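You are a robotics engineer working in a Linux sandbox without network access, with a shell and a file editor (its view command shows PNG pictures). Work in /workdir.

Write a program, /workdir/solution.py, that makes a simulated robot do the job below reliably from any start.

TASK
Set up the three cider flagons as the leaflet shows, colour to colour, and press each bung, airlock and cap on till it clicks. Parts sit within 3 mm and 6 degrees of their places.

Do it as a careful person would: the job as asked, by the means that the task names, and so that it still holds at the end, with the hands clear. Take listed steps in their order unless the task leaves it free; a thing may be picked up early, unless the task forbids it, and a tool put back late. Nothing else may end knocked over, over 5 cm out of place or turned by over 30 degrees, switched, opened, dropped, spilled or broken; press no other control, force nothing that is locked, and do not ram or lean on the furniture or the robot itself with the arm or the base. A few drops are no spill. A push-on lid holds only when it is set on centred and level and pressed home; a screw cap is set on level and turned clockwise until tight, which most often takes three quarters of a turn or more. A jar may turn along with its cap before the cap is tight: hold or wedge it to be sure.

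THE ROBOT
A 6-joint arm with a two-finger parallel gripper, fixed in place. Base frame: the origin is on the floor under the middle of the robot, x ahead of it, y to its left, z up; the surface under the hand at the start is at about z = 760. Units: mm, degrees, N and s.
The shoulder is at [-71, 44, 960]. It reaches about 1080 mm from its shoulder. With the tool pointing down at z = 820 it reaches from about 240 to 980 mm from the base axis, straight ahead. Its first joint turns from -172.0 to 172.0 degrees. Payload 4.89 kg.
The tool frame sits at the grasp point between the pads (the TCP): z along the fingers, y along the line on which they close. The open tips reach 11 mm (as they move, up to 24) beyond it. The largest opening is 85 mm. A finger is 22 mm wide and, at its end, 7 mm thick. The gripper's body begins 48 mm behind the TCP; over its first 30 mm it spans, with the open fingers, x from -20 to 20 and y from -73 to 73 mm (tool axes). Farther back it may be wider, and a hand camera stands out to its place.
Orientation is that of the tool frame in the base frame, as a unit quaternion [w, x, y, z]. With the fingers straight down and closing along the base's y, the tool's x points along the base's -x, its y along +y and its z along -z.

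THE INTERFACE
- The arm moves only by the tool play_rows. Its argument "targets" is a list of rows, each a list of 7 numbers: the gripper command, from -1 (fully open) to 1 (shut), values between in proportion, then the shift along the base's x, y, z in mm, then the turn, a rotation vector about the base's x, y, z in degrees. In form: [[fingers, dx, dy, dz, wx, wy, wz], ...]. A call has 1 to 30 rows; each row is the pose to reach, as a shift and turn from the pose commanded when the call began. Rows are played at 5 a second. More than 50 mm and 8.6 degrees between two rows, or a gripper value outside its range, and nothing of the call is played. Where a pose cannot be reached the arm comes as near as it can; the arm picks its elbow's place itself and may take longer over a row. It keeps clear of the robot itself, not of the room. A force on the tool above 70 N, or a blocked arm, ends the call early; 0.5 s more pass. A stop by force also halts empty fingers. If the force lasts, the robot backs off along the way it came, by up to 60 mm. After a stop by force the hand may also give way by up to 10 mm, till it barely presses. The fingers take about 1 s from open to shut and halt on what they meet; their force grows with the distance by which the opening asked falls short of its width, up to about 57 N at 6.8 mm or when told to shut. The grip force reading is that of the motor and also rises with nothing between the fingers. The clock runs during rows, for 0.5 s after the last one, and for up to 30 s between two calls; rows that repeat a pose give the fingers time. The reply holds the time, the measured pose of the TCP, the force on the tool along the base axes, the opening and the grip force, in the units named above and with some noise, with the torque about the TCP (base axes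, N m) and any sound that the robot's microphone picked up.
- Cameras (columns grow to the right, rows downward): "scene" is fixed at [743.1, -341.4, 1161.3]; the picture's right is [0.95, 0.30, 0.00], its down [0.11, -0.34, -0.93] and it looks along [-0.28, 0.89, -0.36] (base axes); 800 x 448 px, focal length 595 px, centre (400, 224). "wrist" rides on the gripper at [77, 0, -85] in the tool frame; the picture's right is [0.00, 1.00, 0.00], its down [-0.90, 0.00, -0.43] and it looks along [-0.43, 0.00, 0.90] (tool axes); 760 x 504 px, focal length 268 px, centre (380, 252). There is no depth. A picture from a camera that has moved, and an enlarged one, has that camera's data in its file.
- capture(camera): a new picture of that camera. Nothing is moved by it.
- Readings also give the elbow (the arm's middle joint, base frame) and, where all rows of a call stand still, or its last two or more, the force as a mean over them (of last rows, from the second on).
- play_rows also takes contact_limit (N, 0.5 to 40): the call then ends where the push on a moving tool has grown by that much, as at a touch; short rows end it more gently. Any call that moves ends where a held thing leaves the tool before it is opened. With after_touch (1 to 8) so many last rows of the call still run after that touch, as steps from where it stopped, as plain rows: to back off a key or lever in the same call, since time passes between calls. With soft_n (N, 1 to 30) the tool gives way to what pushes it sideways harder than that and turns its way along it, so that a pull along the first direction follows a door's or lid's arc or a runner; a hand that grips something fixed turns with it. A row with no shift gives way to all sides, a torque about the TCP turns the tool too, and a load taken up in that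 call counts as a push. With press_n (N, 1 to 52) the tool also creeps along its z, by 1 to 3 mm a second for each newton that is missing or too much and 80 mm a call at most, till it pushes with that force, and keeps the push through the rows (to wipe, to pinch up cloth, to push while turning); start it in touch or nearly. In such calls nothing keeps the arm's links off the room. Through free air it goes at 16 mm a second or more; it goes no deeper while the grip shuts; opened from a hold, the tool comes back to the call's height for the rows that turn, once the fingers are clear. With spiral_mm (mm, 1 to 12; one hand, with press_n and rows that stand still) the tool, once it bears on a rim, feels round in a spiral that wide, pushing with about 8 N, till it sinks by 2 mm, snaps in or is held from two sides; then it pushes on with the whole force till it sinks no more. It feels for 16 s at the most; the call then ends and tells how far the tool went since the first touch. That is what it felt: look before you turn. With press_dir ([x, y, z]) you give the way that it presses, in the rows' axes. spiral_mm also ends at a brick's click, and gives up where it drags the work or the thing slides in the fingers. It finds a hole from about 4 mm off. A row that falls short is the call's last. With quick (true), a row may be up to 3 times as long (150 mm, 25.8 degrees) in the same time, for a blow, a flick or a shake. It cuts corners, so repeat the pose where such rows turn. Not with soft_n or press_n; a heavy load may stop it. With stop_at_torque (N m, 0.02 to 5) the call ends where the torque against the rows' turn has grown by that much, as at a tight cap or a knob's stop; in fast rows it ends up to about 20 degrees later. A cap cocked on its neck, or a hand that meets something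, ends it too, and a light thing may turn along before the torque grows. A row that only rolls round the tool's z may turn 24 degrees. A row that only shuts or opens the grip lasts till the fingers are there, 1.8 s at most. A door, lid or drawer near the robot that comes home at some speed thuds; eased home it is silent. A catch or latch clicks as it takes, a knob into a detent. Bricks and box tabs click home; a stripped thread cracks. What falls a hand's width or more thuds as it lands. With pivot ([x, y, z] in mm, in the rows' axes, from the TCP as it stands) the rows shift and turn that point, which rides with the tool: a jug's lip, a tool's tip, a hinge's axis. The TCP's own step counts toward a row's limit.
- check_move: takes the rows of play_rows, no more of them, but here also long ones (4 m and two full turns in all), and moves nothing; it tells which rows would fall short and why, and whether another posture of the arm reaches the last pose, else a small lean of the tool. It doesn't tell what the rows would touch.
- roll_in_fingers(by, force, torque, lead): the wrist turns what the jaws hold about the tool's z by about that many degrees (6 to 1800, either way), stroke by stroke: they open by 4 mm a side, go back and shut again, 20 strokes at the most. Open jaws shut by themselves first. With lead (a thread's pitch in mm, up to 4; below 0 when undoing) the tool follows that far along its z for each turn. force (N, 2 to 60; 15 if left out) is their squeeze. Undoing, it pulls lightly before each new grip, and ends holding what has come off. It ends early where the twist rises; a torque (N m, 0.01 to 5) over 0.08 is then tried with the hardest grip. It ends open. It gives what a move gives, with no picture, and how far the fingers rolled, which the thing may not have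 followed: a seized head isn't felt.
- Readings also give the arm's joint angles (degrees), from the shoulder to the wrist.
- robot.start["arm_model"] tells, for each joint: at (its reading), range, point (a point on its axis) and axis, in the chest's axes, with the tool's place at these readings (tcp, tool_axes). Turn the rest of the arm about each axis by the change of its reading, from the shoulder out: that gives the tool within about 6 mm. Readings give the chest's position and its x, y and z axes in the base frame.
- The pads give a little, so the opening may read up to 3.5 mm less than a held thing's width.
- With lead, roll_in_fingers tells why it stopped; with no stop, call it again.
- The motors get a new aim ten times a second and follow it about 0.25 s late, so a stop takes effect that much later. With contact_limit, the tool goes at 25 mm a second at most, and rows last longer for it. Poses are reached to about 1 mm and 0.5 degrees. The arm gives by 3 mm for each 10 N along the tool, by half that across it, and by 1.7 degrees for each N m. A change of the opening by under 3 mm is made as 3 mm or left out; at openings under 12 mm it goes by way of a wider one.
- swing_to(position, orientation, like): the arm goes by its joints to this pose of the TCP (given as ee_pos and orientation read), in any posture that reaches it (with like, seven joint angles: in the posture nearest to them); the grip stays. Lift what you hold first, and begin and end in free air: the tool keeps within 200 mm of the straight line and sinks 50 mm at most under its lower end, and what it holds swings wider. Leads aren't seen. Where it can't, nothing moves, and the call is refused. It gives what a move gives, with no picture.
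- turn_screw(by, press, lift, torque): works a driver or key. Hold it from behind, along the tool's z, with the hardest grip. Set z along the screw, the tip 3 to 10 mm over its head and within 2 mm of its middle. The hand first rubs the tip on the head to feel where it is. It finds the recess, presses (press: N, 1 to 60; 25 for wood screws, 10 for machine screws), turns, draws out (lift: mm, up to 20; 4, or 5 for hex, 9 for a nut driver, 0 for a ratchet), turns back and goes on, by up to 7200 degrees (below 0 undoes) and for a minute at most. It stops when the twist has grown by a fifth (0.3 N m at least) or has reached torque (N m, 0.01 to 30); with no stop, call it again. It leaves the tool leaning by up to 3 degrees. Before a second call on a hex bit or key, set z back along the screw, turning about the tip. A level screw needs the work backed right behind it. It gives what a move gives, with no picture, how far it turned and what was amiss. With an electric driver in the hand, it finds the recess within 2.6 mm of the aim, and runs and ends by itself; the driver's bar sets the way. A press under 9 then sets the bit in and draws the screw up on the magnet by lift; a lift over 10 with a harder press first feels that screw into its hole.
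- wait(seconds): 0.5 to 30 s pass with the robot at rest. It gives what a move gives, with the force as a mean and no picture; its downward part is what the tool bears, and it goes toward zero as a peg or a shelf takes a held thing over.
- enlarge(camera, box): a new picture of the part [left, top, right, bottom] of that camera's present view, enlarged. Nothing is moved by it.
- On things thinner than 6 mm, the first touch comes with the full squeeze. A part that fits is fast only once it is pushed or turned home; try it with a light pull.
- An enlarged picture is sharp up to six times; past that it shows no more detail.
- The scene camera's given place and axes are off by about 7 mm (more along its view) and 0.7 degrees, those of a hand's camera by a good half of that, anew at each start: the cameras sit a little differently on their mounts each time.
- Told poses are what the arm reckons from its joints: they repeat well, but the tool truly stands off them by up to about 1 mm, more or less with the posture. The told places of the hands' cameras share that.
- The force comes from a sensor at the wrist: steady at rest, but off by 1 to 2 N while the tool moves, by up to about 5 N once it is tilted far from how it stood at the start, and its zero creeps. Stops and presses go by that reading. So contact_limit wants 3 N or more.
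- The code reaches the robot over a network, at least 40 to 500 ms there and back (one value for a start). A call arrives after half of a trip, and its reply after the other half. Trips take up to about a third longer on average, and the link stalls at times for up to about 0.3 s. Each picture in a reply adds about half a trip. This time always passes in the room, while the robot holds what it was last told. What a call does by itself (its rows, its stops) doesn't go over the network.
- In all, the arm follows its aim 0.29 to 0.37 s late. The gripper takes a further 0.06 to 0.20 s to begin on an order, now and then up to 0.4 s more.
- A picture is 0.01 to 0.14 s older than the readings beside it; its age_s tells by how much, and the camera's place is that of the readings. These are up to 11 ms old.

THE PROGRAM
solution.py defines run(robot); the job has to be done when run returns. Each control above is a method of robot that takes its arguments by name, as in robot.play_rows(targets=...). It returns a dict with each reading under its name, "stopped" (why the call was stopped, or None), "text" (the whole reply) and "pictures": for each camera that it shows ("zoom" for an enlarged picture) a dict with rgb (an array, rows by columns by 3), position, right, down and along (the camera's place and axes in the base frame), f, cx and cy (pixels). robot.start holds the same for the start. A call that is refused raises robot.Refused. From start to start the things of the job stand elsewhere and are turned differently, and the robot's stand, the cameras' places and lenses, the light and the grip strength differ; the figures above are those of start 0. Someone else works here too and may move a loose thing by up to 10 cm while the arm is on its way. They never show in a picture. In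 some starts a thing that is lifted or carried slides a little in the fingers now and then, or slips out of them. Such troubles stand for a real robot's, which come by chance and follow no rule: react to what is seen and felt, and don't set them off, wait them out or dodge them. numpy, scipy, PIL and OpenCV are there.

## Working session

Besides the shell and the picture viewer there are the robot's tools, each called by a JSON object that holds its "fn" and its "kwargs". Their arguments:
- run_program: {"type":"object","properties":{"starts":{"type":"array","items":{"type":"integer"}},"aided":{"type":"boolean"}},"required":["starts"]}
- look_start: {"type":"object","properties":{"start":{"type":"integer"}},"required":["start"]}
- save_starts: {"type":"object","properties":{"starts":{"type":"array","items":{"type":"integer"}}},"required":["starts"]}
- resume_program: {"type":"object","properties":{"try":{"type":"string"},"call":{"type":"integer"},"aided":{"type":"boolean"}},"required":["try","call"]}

Start 0 reads:
clock: 0.0
ee_pos: [118.8, 596.2, 980.0]
orientation: [0.0, 0.0, 1.0, 0.0]
force: [0.0, 0.0, 0.0]
wrist_torque: [0.0, 0.0, 0.0]
finger_gap: 85.3
gripper_force: 0.2
joint angles: [71.4, 16.4, 0.0, 95.4, 111.8, 90.0, 71.4]
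elbow: [92.0, 116.0, 1368.1]
chest position: [-0.0, 0.1, 960.0]
chest axes: [[1.0, 0.0, 0.0], [0.0, 1.0, 0.0], [0.0, 0.0, 1.0]]
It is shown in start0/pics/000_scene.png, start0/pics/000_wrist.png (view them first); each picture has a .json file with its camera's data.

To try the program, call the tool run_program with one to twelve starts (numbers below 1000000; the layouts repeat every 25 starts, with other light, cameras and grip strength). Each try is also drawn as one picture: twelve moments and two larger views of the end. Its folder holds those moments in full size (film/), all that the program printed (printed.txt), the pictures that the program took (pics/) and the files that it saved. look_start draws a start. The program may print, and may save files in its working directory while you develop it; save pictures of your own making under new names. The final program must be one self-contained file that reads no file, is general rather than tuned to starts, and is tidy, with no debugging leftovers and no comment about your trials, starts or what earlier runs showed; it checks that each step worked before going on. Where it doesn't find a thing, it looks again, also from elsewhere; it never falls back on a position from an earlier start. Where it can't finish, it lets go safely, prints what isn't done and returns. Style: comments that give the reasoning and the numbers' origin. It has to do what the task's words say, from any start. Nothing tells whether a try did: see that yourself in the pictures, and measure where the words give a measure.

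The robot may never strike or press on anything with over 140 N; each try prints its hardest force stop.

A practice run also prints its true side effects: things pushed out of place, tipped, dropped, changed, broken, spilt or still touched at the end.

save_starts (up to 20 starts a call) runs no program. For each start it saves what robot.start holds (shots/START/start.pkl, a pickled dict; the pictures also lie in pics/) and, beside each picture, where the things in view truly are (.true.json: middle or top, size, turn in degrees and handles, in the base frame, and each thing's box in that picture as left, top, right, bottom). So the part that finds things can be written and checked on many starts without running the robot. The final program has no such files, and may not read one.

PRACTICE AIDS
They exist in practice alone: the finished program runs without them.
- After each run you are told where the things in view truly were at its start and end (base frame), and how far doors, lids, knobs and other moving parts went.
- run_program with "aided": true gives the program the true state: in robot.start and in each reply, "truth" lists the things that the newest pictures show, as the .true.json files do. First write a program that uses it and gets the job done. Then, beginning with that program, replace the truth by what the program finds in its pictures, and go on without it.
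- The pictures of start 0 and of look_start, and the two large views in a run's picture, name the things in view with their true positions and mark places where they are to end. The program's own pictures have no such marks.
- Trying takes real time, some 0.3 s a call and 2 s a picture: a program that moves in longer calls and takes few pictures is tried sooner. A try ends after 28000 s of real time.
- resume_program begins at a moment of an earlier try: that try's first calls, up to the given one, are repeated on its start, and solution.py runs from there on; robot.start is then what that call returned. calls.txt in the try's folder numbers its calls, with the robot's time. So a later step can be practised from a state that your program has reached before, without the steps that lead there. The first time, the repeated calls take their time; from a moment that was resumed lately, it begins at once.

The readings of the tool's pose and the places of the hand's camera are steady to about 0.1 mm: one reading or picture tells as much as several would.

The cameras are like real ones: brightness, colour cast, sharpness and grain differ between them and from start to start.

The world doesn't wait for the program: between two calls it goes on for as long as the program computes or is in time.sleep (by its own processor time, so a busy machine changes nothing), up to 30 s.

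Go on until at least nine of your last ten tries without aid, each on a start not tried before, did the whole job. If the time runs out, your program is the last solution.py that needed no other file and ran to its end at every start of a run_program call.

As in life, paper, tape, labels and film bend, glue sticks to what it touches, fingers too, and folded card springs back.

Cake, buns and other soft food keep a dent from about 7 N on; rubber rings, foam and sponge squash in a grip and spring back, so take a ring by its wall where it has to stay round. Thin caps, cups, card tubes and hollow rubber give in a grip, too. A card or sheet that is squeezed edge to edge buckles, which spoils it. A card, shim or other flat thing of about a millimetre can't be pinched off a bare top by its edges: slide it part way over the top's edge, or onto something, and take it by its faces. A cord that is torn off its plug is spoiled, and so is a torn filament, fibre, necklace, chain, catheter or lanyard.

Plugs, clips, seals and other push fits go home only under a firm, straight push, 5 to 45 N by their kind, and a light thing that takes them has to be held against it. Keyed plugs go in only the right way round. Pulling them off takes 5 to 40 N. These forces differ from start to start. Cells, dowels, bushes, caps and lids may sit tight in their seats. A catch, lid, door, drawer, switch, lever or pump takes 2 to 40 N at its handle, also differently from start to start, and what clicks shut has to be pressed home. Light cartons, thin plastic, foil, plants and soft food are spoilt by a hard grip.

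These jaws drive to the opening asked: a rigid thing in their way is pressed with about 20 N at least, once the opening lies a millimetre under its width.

```bash
cd /workdir; ls -laR . | head -50; cat start0/pics/*.json; nproc; python3 -V
```

```text
.:
total 16
drwxr-xr-x  4 agent agent 4096 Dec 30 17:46 .
drwxr-xr-x 22 root  root  4096 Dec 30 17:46 ..
drwxr-xr-x  2 agent agent 4096 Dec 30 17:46 pics
drwxr-xr-x  3 agent agent 4096 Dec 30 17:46 start0

./pics:
total 8
drwxr-xr-x 2 agent agent 4096 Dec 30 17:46 .
drwxr-xr-x 4 agent agent 4096 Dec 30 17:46 ..

./start0:
total 12
drwxr-xr-x 3 agent agent 4096 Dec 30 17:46 .
drwxr-xr-x 4 agent agent 4096 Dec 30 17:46 ..
drwxr-xr-x 2 agent agent 4096 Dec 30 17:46 pics

./start0/pics:
total 1116
drwxr-xr-x 2 agent agent   4096 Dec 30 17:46 .
drwxr-xr-x 3 agent agent   4096 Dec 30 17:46 ..
-rw-r--r-- 1 agent agent    196 Jan  1  1970 000_scene.json
-rw-r--r-- 1 agent agent 552360 Jan  1  1970 000_scene.png
-rw-r--r-- 1 agent agent    194 Jan  1  1970 000_wrist.json
-rw-r--r-- 1 agent agent 570540 Jan  1  1970 000_wrist.png
{"position": [743.1, -341.4, 1161.3], "right": [0.9526, 0.3042, 0.0], "down": [0.1096, -0.3431, -0.9329], "along": [-0.2837, 0.8887, -0.3602], "f": 595.2, "cx": 400.0, "cy": 224.0, "age_s": 0.041}{"position": [42.3, 596.4, 1064.9], "right": [-0.0004, 1.0, -0.0015], "down": [0.9028, 0.0011, 0.4301], "along": [0.4301, -0.0012, -0.9028], "f": 267.6, "cx": 380.0, "cy": 252.0, "age_s": 0.045}2
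Python 3.13.15
```

View /workdir/start0/pics/000_scene.png

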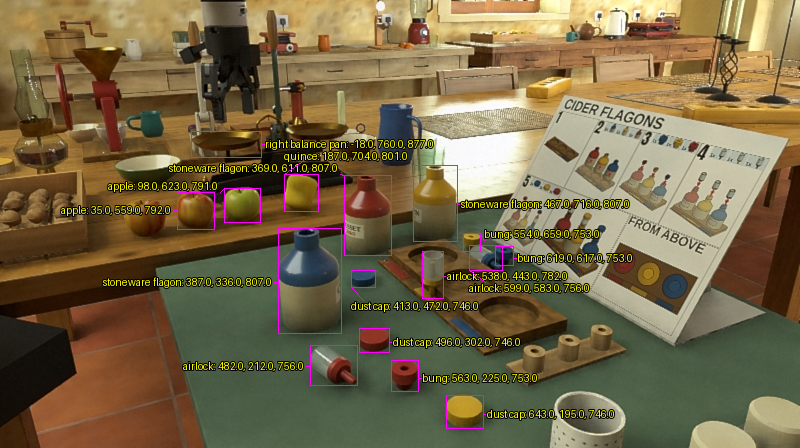

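View /workdir/start0/pics/000_wrist.png

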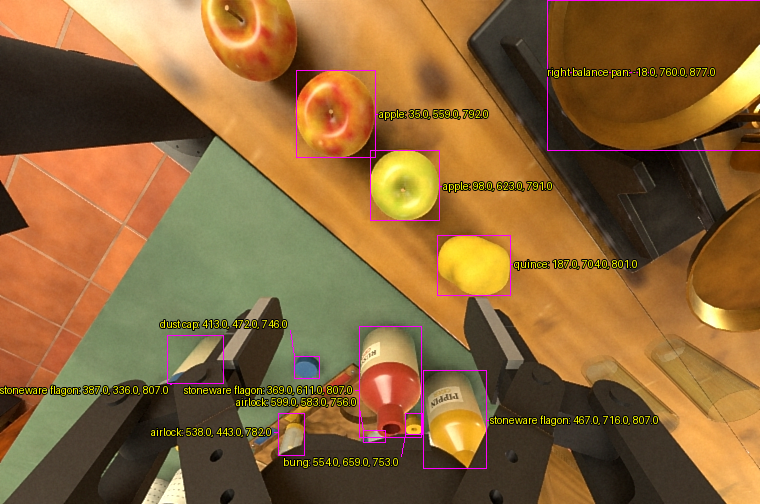

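{"fn": "save_starts", "kwargs": {"starts": [0,1,2,3,4,5,6,7,8,9,10,11,12,13,14,15,16,17,18,19]}}

```text
shots/0: start.pkl, pics/000_scene.true.json, pics/000_wrist.true.json
shots/1: start.pkl, pics/000_scene.true.json, pics/000_wrist.true.json
shots/2: start.pkl, pics/000_scene.true.json, pics/000_wrist.true.json
shots/3: start.pkl, pics/000_scene.true.json, pics/000_wrist.true.json
shots/4: start.pkl, pics/000_scene.true.json, pics/000_wrist.true.json
shots/5: start.pkl, pics/000_scene.true.json, pics/000_wrist.true.json
shots/6: start.pkl, pics/000_scene.true.json, pics/000_wrist.true.json
shots/7: start.pkl, pics/000_scene.true.json, pics/000_wrist.true.json
shots/8: start.pkl, pics/000_scene.true.json, pics/000_wrist.true.json
shots/9: start.pkl, pics/000_scene.true.json, pics/000_wrist.true.json
shots/10: start.pkl, pics/000_scene.true.json, pics/000_wrist.true.json
shots/11: start.pkl, pics/000_scene.true.json, pics/000_wrist.true.json
shots/12: start.pkl, pics/000_scene.true.json, pics/000_wrist.true.json
shots/13: start.pkl, pics/000_scene.true.json, pics/000_wrist.true.json
shots/14: start.pkl, pics/000_scene.true.json, pics/000_wrist.true.json
shots/15: start.pkl, pics/000_scene.true.json, pics/000_wrist.true.json
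shots/16: start.pkl, pics/000_scene.true.json, pics/000_wrist.true.json
shots/17: start.pkl, pics/000_scene.true.json, pics/000_wrist.true.json
shots/18: start.pkl, pics/000_scene.true.json, pics/000_wrist.true.json
shots/19: start.pkl, pics/000_scene.true.json, pics/000_wrist.true.json
```

{"fn": "look_start", "kwargs": {"start": 1}}

```text
clock: 0.0
ee_pos: [453.1, 389.1, 1053.4]
orientation: [0.0, 0.0, 1.0, 0.0]
force: [0.0, 0.0, 0.0]
wrist_torque: [0.0, 0.0, 0.0]
finger_gap: 85.2
gripper_force: 0.0
joint angles: [30.7, 7.4, 0.0, 95.3, 102.6, 90.0, 30.7]
elbow: [103.1, 33.9, 1380.9]
chest position: [0.1, -0.1, 960.1]
chest axes: [[1.0, -0.0002, 0.0], [0.0002, 1.0, 0.0], [0.0, 0.0, 1.0]]
pictures: runs/002_start1/pics/000_scene.png, runs/002_start1/pics/000_wrist.png
```

{"fn": "save_starts", "kwargs": {"starts": [20,21,22,23,24]}}

```text
shots/20: start.pkl, pics/000_scene.true.json, pics/000_wrist.true.json
shots/21: start.pkl, pics/000_scene.true.json, pics/000_wrist.true.json
shots/22: start.pkl, pics/000_scene.true.json, pics/000_wrist.true.json
shots/23: start.pkl, pics/000_scene.true.json, pics/000_wrist.true.json
shots/24: start.pkl, pics/000_scene.true.json, pics/000_wrist.true.json
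```

```bash
cd /workdir; ls shots/0 shots/0/pics; cat shots/0/pics/000_scene.true.json; python3 -c "
import pickle
s=pickle.load(open('shots/0/start.pkl','rb'))
for k,v in s.items():
    if k=='pictures':
        for c,p in v.items(): print(c,{a:(b if a!='rgb' else b.shape) for a,b in p.items()})
    else: print(k,repr(v))
"
```

```text
shots/0:
pics
start.pkl

shots/0/pics:
000_scene.json
000_scene.png
000_scene.true.json
000_wrist.json
000_wrist.png
000_wrist.true.json
{"time_s": 0.0, "things": [{"name": "stoneware flagon", "centre": [369.0, 611.0, 807.0], "size": [84.0, 84.0, 135.0], "yaw": -30.0, "tilt": 0, "foot_top_z": [740.0, 875.0], "box": [344, 175, 391, 255]}, {"name": "stoneware flagon", "centre": [467.0, 716.0, 807.0], "size": [84.0, 84.0, 135.0], "yaw": -61.0, "tilt": 0, "foot_top_z": [740.0, 875.0], "box": [413, 165, 457, 241]}, {"name": "stoneware flagon", "centre": [387.0, 336.0, 807.0], "size": [84.0, 84.0, 135.0], "yaw": 125.0, "tilt": 0, "foot_top_z": [740.0, 875.0], "box": [278, 228, 341, 333]}, {"name": "bung", "centre": [563.0, 225.0, 753.0], "size": [31.0, 31.0, 26.0], "yaw": -35.0, "tilt": 0, "foot_top_z": [740.0, 766.0], "box": [391, 360, 418, 391]}, {"name": "airlock", "centre": [482.0, 212.0, 756.0], "size": [32.0, 32.0, 70.0], "yaw": -30.0, "tilt": 90, "foot_top_z": [740.0, 772.0], "box": [310, 345, 357, 385]}, {"name": "dust cap", "centre": [496.0, 302.0, 746.0], "size": [40.0, 40.0, 13.0], "yaw": 50.0, "tilt": 0, "foot_top_z": [740.0, 753.0], "box": [359, 328, 389, 352]}, {"name": "bung", "centre": [554.0, 659.0, 753.0], "size": [31.0, 31.0, 26.0], "yaw": -140.0, "tilt": 0, "foot_top_z": [740.0, 766.0], "box": [463, 233, 480, 251]}, {"name": "airlock", "centre": [538.0, 443.0, 782.0], "size": [32.0, 32.0, 70.0], "yaw": -22.0, "tilt": 0, "foot_top_z":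 [747.0, 817.0], "box": [422, 251, 443, 298]}, {"name": "dust cap", "centre": [643.0, 195.0, 746.0], "size": [40.0, 40.0, 13.0], "yaw": -136.0, "tilt": 0, "foot_top_z": [740.0, 753.0], "box": [446, 395, 483, 428]}, {"name": "bung", "centre": [619.0, 617.0, 753.0], "size": [31.0, 31.0, 26.0], "yaw": -109.0, "tilt": 0, "foot_top_z": [740.0, 766.0], "box": [495, 246, 513, 265]}, {"name": "airlock", "centre": [599.0, 583.0, 756.0], "size": [32.0, 32.0, 70.0], "yaw": 46.0, "tilt": 90, "foot_top_z": [737.0, 774.0], "box": [469, 245, 502, 270]}, {"name": "dust cap", "centre": [413.0, 472.0, 746.0], "size": [40.0, 40.0, 13.0], "yaw": -5.0, "tilt": 0, "foot_top_z": [740.0, 753.0], "box": [351, 270, 375, 287]}, {"name": "apple", "centre": [98.0, 623.0, 791.0], "size": [70.0, 70.0, 61.0], "yaw": -145.0, "tilt": 0, "foot_top_z": [760.0, 821.0], "box": [224, 188, 260, 222]}, {"name": "apple", "centre": [35.0, 559.0, 792.0], "size": [73.0, 71.0, 65.0], "yaw": 130.0, "tilt": 0, "foot_top_z": [760.0, 825.0], "box": [177, 192, 214, 229]}, {"name": "quince", "centre": [187.0, 704.0, 801.0], "size": [80.0, 77.0, 81.0], "yaw": 44.0, "tilt": 0, "foot_top_z": [760.0, 841.0], "box": [284, 174, 318, 211]}, {"name": "right balance pan", "centre": [-18.0, 760.0, 877.0], "moves": "turns", "axis": [0.71, -0.71, 0.0], "pivot": [-18.0, 760.0, 840.0], "now": 0.0, "shut_open": [-10.0, 10.0], "box": [191, 131, 261, 157]}]}stopped None
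text 'clock: 0.0\nee_pos: [118.8, 596.2, 980.0]\norientation: [0.0, 0.0, 1.0, 0.0]\nforce: [0.0, 0.0, 0.0]\nwrist_torque: [0.0, 0.0, 0.0]\nfinger_gap: 85.3\ngripper_force: 0.2\njoint angles: [71.4, 16.4, 0.0, 95.4, 111.8, 90.0, 71.4]\nelbow: [92.0, 116.0, 1368.1]\nchest position: [-0.0, 0.1, 960.0]\nchest axes: [[1.0, 0.0, 0.0], [0.0, 1.0, 0.0], [0.0, 0.0, 1.0]]'
clock 0.0
ee_pos [118.8, 596.2, 980.0]
orientation [0.0, 0.0, 1.0, 0.0]
force [0.0, 0.0, 0.0]
wrist_torque [0.0, 0.0, 0.0]
finger_gap 85.3
gripper_force 0.2
joint angles [71.4, 16.4, 0.0, 95.4, 111.8, 90.0, 71.4]
elbow [92.0, 116.0, 1368.1]
chest position [-0.0, 0.1, 960.0]
chest axes [[1.0, 0.0, 0.0], [0.0, 1.0, 0.0], [0.0, 0.0, 1.0]]
scene {'position': array([ 743.1, -341.4, 1161.3]), 'right': array([0.9526, 0.3042, 0.    ]), 'down': array([ 0.1096, -0.3431, -0.9329]), 'along': array([-0.2837,  0.8887, -0.3602]), 'f': 595.2, 'cx': 400.0, 'cy': 224.0, 'age_s': 0.041, 'rgb': (448, 800, 3)}
wrist {'position': array([  42.3,  596.4, 1064.9]), 'right': array([-4.0e-04,  1.0e+00, -1.5e-03]), 'down': array([0.9028, 0.0011, 0.4301]), 'along': array([ 0.4301, -0.0012, -0.9028]), 'f': 267.6, 'cx': 380.0, 'cy': 252.0, 'age_s': 0.045, 'rgb': (504, 760, 3)}
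arm_model {'at': [71.44, 16.42, 0.0, 95.39, 111.78, 90.0, 71.41], 'range': [[-170.0, 170.0], [-95.0, 112.0], [0.0, 0.0], [2.0, 164.0], [-66.0, 273.0], [-170.0, 170.0], [-175.0, 175.0]], 'point': [[60.0, 0.0, 0.0], [-70.8, 43.9, 0.0], [-70.8, 43.9, 0.0], [91.6, 116.1, 407.7], [207.5, 461.1, 262.0], [87.1, 501.6, 262.0], [118.9, 596.3, 162.0]], 'axis': [[0.0, 0.0, 1.0], [-0.948, 0.3184, 0.0], [0.0, 0.0, 0.0], [-0.948, 0.3184, 0.0], [0.948, -0.3184, 0.0], [-0.3184, -0.948, 0.0005], [-0.0002, -0.0004, -1.0]], 'slides': [False, False, False, False, False, False, False], 'tcp': [118.9, 596.3, 19.9], 'tool_axes': [[-1.0, -0.0004, 0.0002], [-0.0004, 1.0, -0.0004], [-0.0002, -0.0004, -1.0]]}
```

View /workdir/runs/002_start1/pics/000_scene.png

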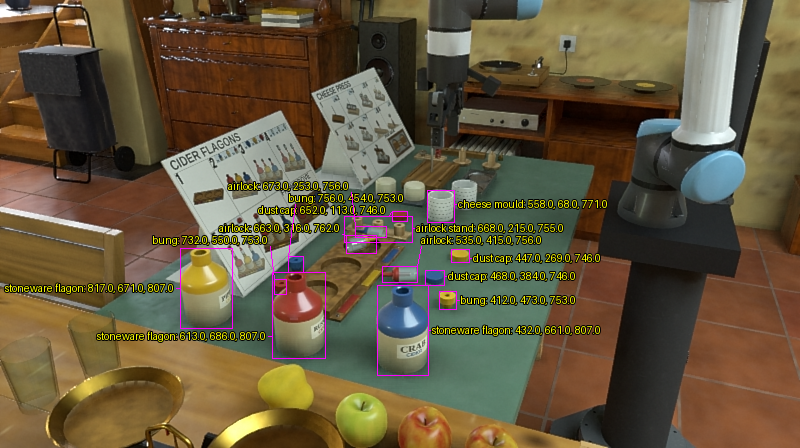

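```bash
cd /workdir; mkdir -p v; cat > mont.py <<'E'
import pickle,numpy as np,cv2
from PIL import Image
for cam in ['scene','wrist']:
  for k in range(0,25,6):
    ims=[]
    for i in range(k,k+6):
        if i<25:
            s=pickle.load(open(f'shots/{i}/start.pkl','rb'))
            im=s['pictures'][cam]['rgb'].copy() if 'pictures' in s else s[cam]['rgb'].copy()
            cv2.putText(im,str(i),(5,25),0,1,(255,0,255),2)
        else: im=np.zeros_like(im)
        ims.append(im)
    Image.fromarray(np.vstack([np.hstack(ims[j:j+2]) for j in (0,2,4)])).save(f'v/{cam}_{k}.png')
E
python3 mont.py; python3 - <<'E'
import pickle,json
for i in range(25):
    s=pickle.load(open(f'/workdir/shots/{i}/start.pkl','rb'))
    p=s['pictures']
    print(i,s['ee_pos'],s['orientation'],s['joint angles'],p['scene']['position'],p['scene']['f'],p['wrist']['f'],p['scene']['rgb'].shape,p['wrist']['rgb'].shape, s['chest position'])
E
```

```text
0 [118.8, 596.2, 980.0] [0.0, 0.0, 1.0, 0.0] [71.4, 16.4, 0.0, 95.4, 111.8, 90.0, 71.4] [ 743.1 -341.4 1161.3] 595.2 267.6 (448, 800, 3) (504, 760, 3) [-0.0, 0.1, 960.0]
1 [453.1, 389.1, 1053.4] [0.0, 0.0, 1.0, 0.0] [30.7, 7.4, 0.0, 95.3, 102.6, 90.0, 30.7] [ 132.4 1460.2 1374.3] 615.4 267.6 (448, 800, 3) (504, 760, 3) [0.1, -0.1, 960.1]
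2 [503.3, 70.8, 1085.7] [0.001, 0.0, 1.0, 0.0] [-8.3, -8.1, 0.0, 105.9, 97.8, 90.0, -8.3] [-117.6  666.3 1263.4] 615.4 267.6 (448, 800, 3) (504, 760, 3) [0.3, -0.2, 960.2]
3 [260.3, 449.3, 1024.4] [0.0, -0.003, 1.0, 0.0] [50.1, -0.1, 0.0, 107.7, 107.6, 90.0, 49.9] [-271.1  399.4 1071.3] 615.4 267.6 (448, 800, 3) (504, 760, 3) [-0.2, 0.0, 960.0]
4 [432.0, 188.7, 1016.3] [0.0, 0.0, 1.0, 0.0] [8.1, -10.6, 0.0, 118.3, 107.7, 90.0, 8.1] [ 618.3 -394.9 1177.3] 612.9 267.6 (448, 800, 3) (504, 760, 3) [-0.0, 0.0, 959.9]
5 [572.2, 66.7, 1007.2] [0.0, 0.0, 1.0, 0.0] [-7.6, 4.2, 0.0, 105.9, 110.1, 90.0, -7.6] [-272.3  565.3 1256.6] 615.4 267.6 (448, 800, 3) (504, 760, 3) [-0.0, 0.1, 960.1]
6 [598.4, 156.8, 1004.7] [0.0, 0.0, 1.0, 0.0] [2.4, 10.2, 0.0, 99.4, 109.6, 90.0, 2.4] [-231.4  466.4 1219. ] 615.4 267.6 (448, 800, 3) (504, 760, 3) [0.2, -0.1, 960.0]
7 [582.1, 6.4, 1068.5] [0.001, 0.0, 1.0, 0.0] [-14.2, 2.6, 0.0, 98.3, 101.0, 90.0, -14.2] [ 327.2  650.6 1203.7] 615.4 267.6 (448, 800, 3) (504, 760, 3) [0.1, -0.1, 960.0]
8 [285.3, 338.8, 1086.8] [0.0, 0.001, 1.0, 0.0] [37.1, -14.4, 0.0, 110.7, 96.3, 90.0, 37.2] [-188.4  763.4 1155.5] 615.4 267.6 (448, 800, 3) (504, 760, 3) [-0.1, 0.2, 960.1]
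9 [427.4, 263.7, 1075.7] [-0.001, 0.0, 1.0, 0.0] [18.4, -7.4, 0.0, 106.7, 99.3, 90.0, 18.4] [ 810.1 -238.2 1235.6] 559.5 267.6 (448, 800, 3) (504, 760, 3) [-0.0, -0.1, 960.1]
10 [560.9, 1.9, 1060.8] [0.0, -0.001, 1.0, -0.001] [-15.3, -0.1, 0.0, 102.2, 102.1, 90.1, -15.4] [ 888.  -360.1 1214.4] 615.4 267.6 (448, 800, 3) (504, 760, 3) [-0.0, -0.1, 960.1]
11 [15.8, 560.2, 1079.7] [0.0, 0.0, 1.0, -0.001] [80.7, 7.9, 0.0, 90.8, 98.6, 90.0, 80.7] [ 395.7 -636.3 1196.2] 615.4 267.6 (448, 800, 3) (504, 760, 3) [-0.1, 0.1, 960.0]
12 [315.0, 425.1, 1012.2] [0.0, -0.001, 1.0, 0.0] [43.3, 1.0, 0.0, 108.4, 109.5, 90.0, 43.2] [ 667.3 -440.8 1143.8] 615.4 267.6 (448, 800, 3) (504, 760, 3) [-0.0, 0.2, 960.1]
13 [507.3, -10.0, 1008.7] [0.0, -0.001, 1.0, 0.0] [-18.7, -5.7, 0.0, 115.4, 109.7, 90.0, -18.8] [-232.8  752.7 1221.1] 615.4 267.6 (448, 800, 3) (504, 760, 3) [-0.0, 0.0, 960.0]
14 [498.4, 287.2, 1074.3] [0.001, 0.001, 1.0, 0.0] [18.4, 2.7, 0.0, 97.3, 100.1, 90.0, 18.5] [-619.6  843.8 1093.5] 615.4 267.6 (448, 800, 3) (504, 760, 3) [-0.0, -0.1, 960.0]
15 [527.8, 189.5, 1037.9] [0.001, -0.001, 1.0, 0.002] [6.6, 1.1, 0.0, 104.4, 105.7, 89.8, 6.5] [-550.5  631.1 1402.3] 615.4 267.6 (448, 800, 3) (504, 760, 3) [0.1, 0.0, 959.8]
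16 [93.5, 430.2, 1060.3] [0.001, 0.0, 1.0, 0.001] [67.5, -10.1, 0.0, 111.3, 101.3, 90.0, 67.5] [-393.9  892.3 1229.5] 604.1 267.6 (448, 800, 3) (504, 760, 3) [-0.1, 0.0, 960.1]
17 [16.3, -561.8, 1080.5] [0.0, 0.0, 1.0, 0.0] [-108.2, 8.1, 0.0, 90.5, 98.6, 90.0, -108.2] [1293.3 -200.5 1235.2] 615.4 267.6 (448, 800, 3) (504, 760, 3) [0.0, 0.1, 960.0]
18 [92.0, 625.5, 996.9] [-0.001, 0.0, 1.0, 0.0] [74.7, 19.2, 0.0, 89.1, 108.2, 89.9, 74.7] [ 747.8 -321.  1231.5] 615.4 267.6 (448, 800, 3) (504, 760, 3) [-0.1, -0.1, 960.0]
19 [274.1, 492.2, 999.4] [0.0, -0.001, 1.0, 0.0] [52.0, 7.3, 0.0, 103.7, 111.0, 90.0, 52.0] [-343.4  430.5 1098.3] 615.4 267.6 (448, 800, 3) (504, 760, 3) [0.1, 0.1, 959.9]
20 [457.0, 455.3, 1012.8] [0.0, 0.0, 1.0, 0.0] [36.1, 15.5, 0.0, 91.5, 107.0, 90.0, 36.1] [ 663.7 -252.  1186.8] 591.6 267.6 (448, 800, 3) (504, 760, 3) [-0.0, -0.0, 960.0]
21 [24.4, 597.5, 1064.9] [0.0, 0.0, 1.0, 0.001] [80.5, 13.2, 0.0, 86.7, 99.9, 90.0, 80.4] [ 566.5 -463.4 1090.3] 615.4 267.6 (448, 800, 3) (504, 760, 3) [0.0, 0.0, 959.8]
22 [344.5, 431.5, 1004.6] [0.0, -0.001, 1.0, 0.0] [41.6, 4.3, 0.0, 106.2, 110.5, 90.0, 41.5] [ 555.3 -369.2 1219.2] 615.4 267.6 (448, 800, 3) (504, 760, 3) [-0.2, 0.1, 960.1]
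23 [411.7, -167.3, 1060.9] [0.0, -0.001, 1.0, 0.0] [-45.6, -16.5, 0.0, 116.0, 99.5, 90.0, -45.7] [ 424.7 -765.4 1124.2] 615.4 267.6 (448, 800, 3) (504, 760, 3) [0.1, -0.0, 960.1]
24 [521.6, 254.5, 1041.4] [0.001, 0.0, 1.0, 0.0] [14.1, 4.1, 0.0, 100.8, 105.0, 90.0, 14.1] [-600.9  455.8 1267.2] 615.4 267.6 (448, 800, 3) (504, 760, 3) [0.0, -0.2, 960.0]
```

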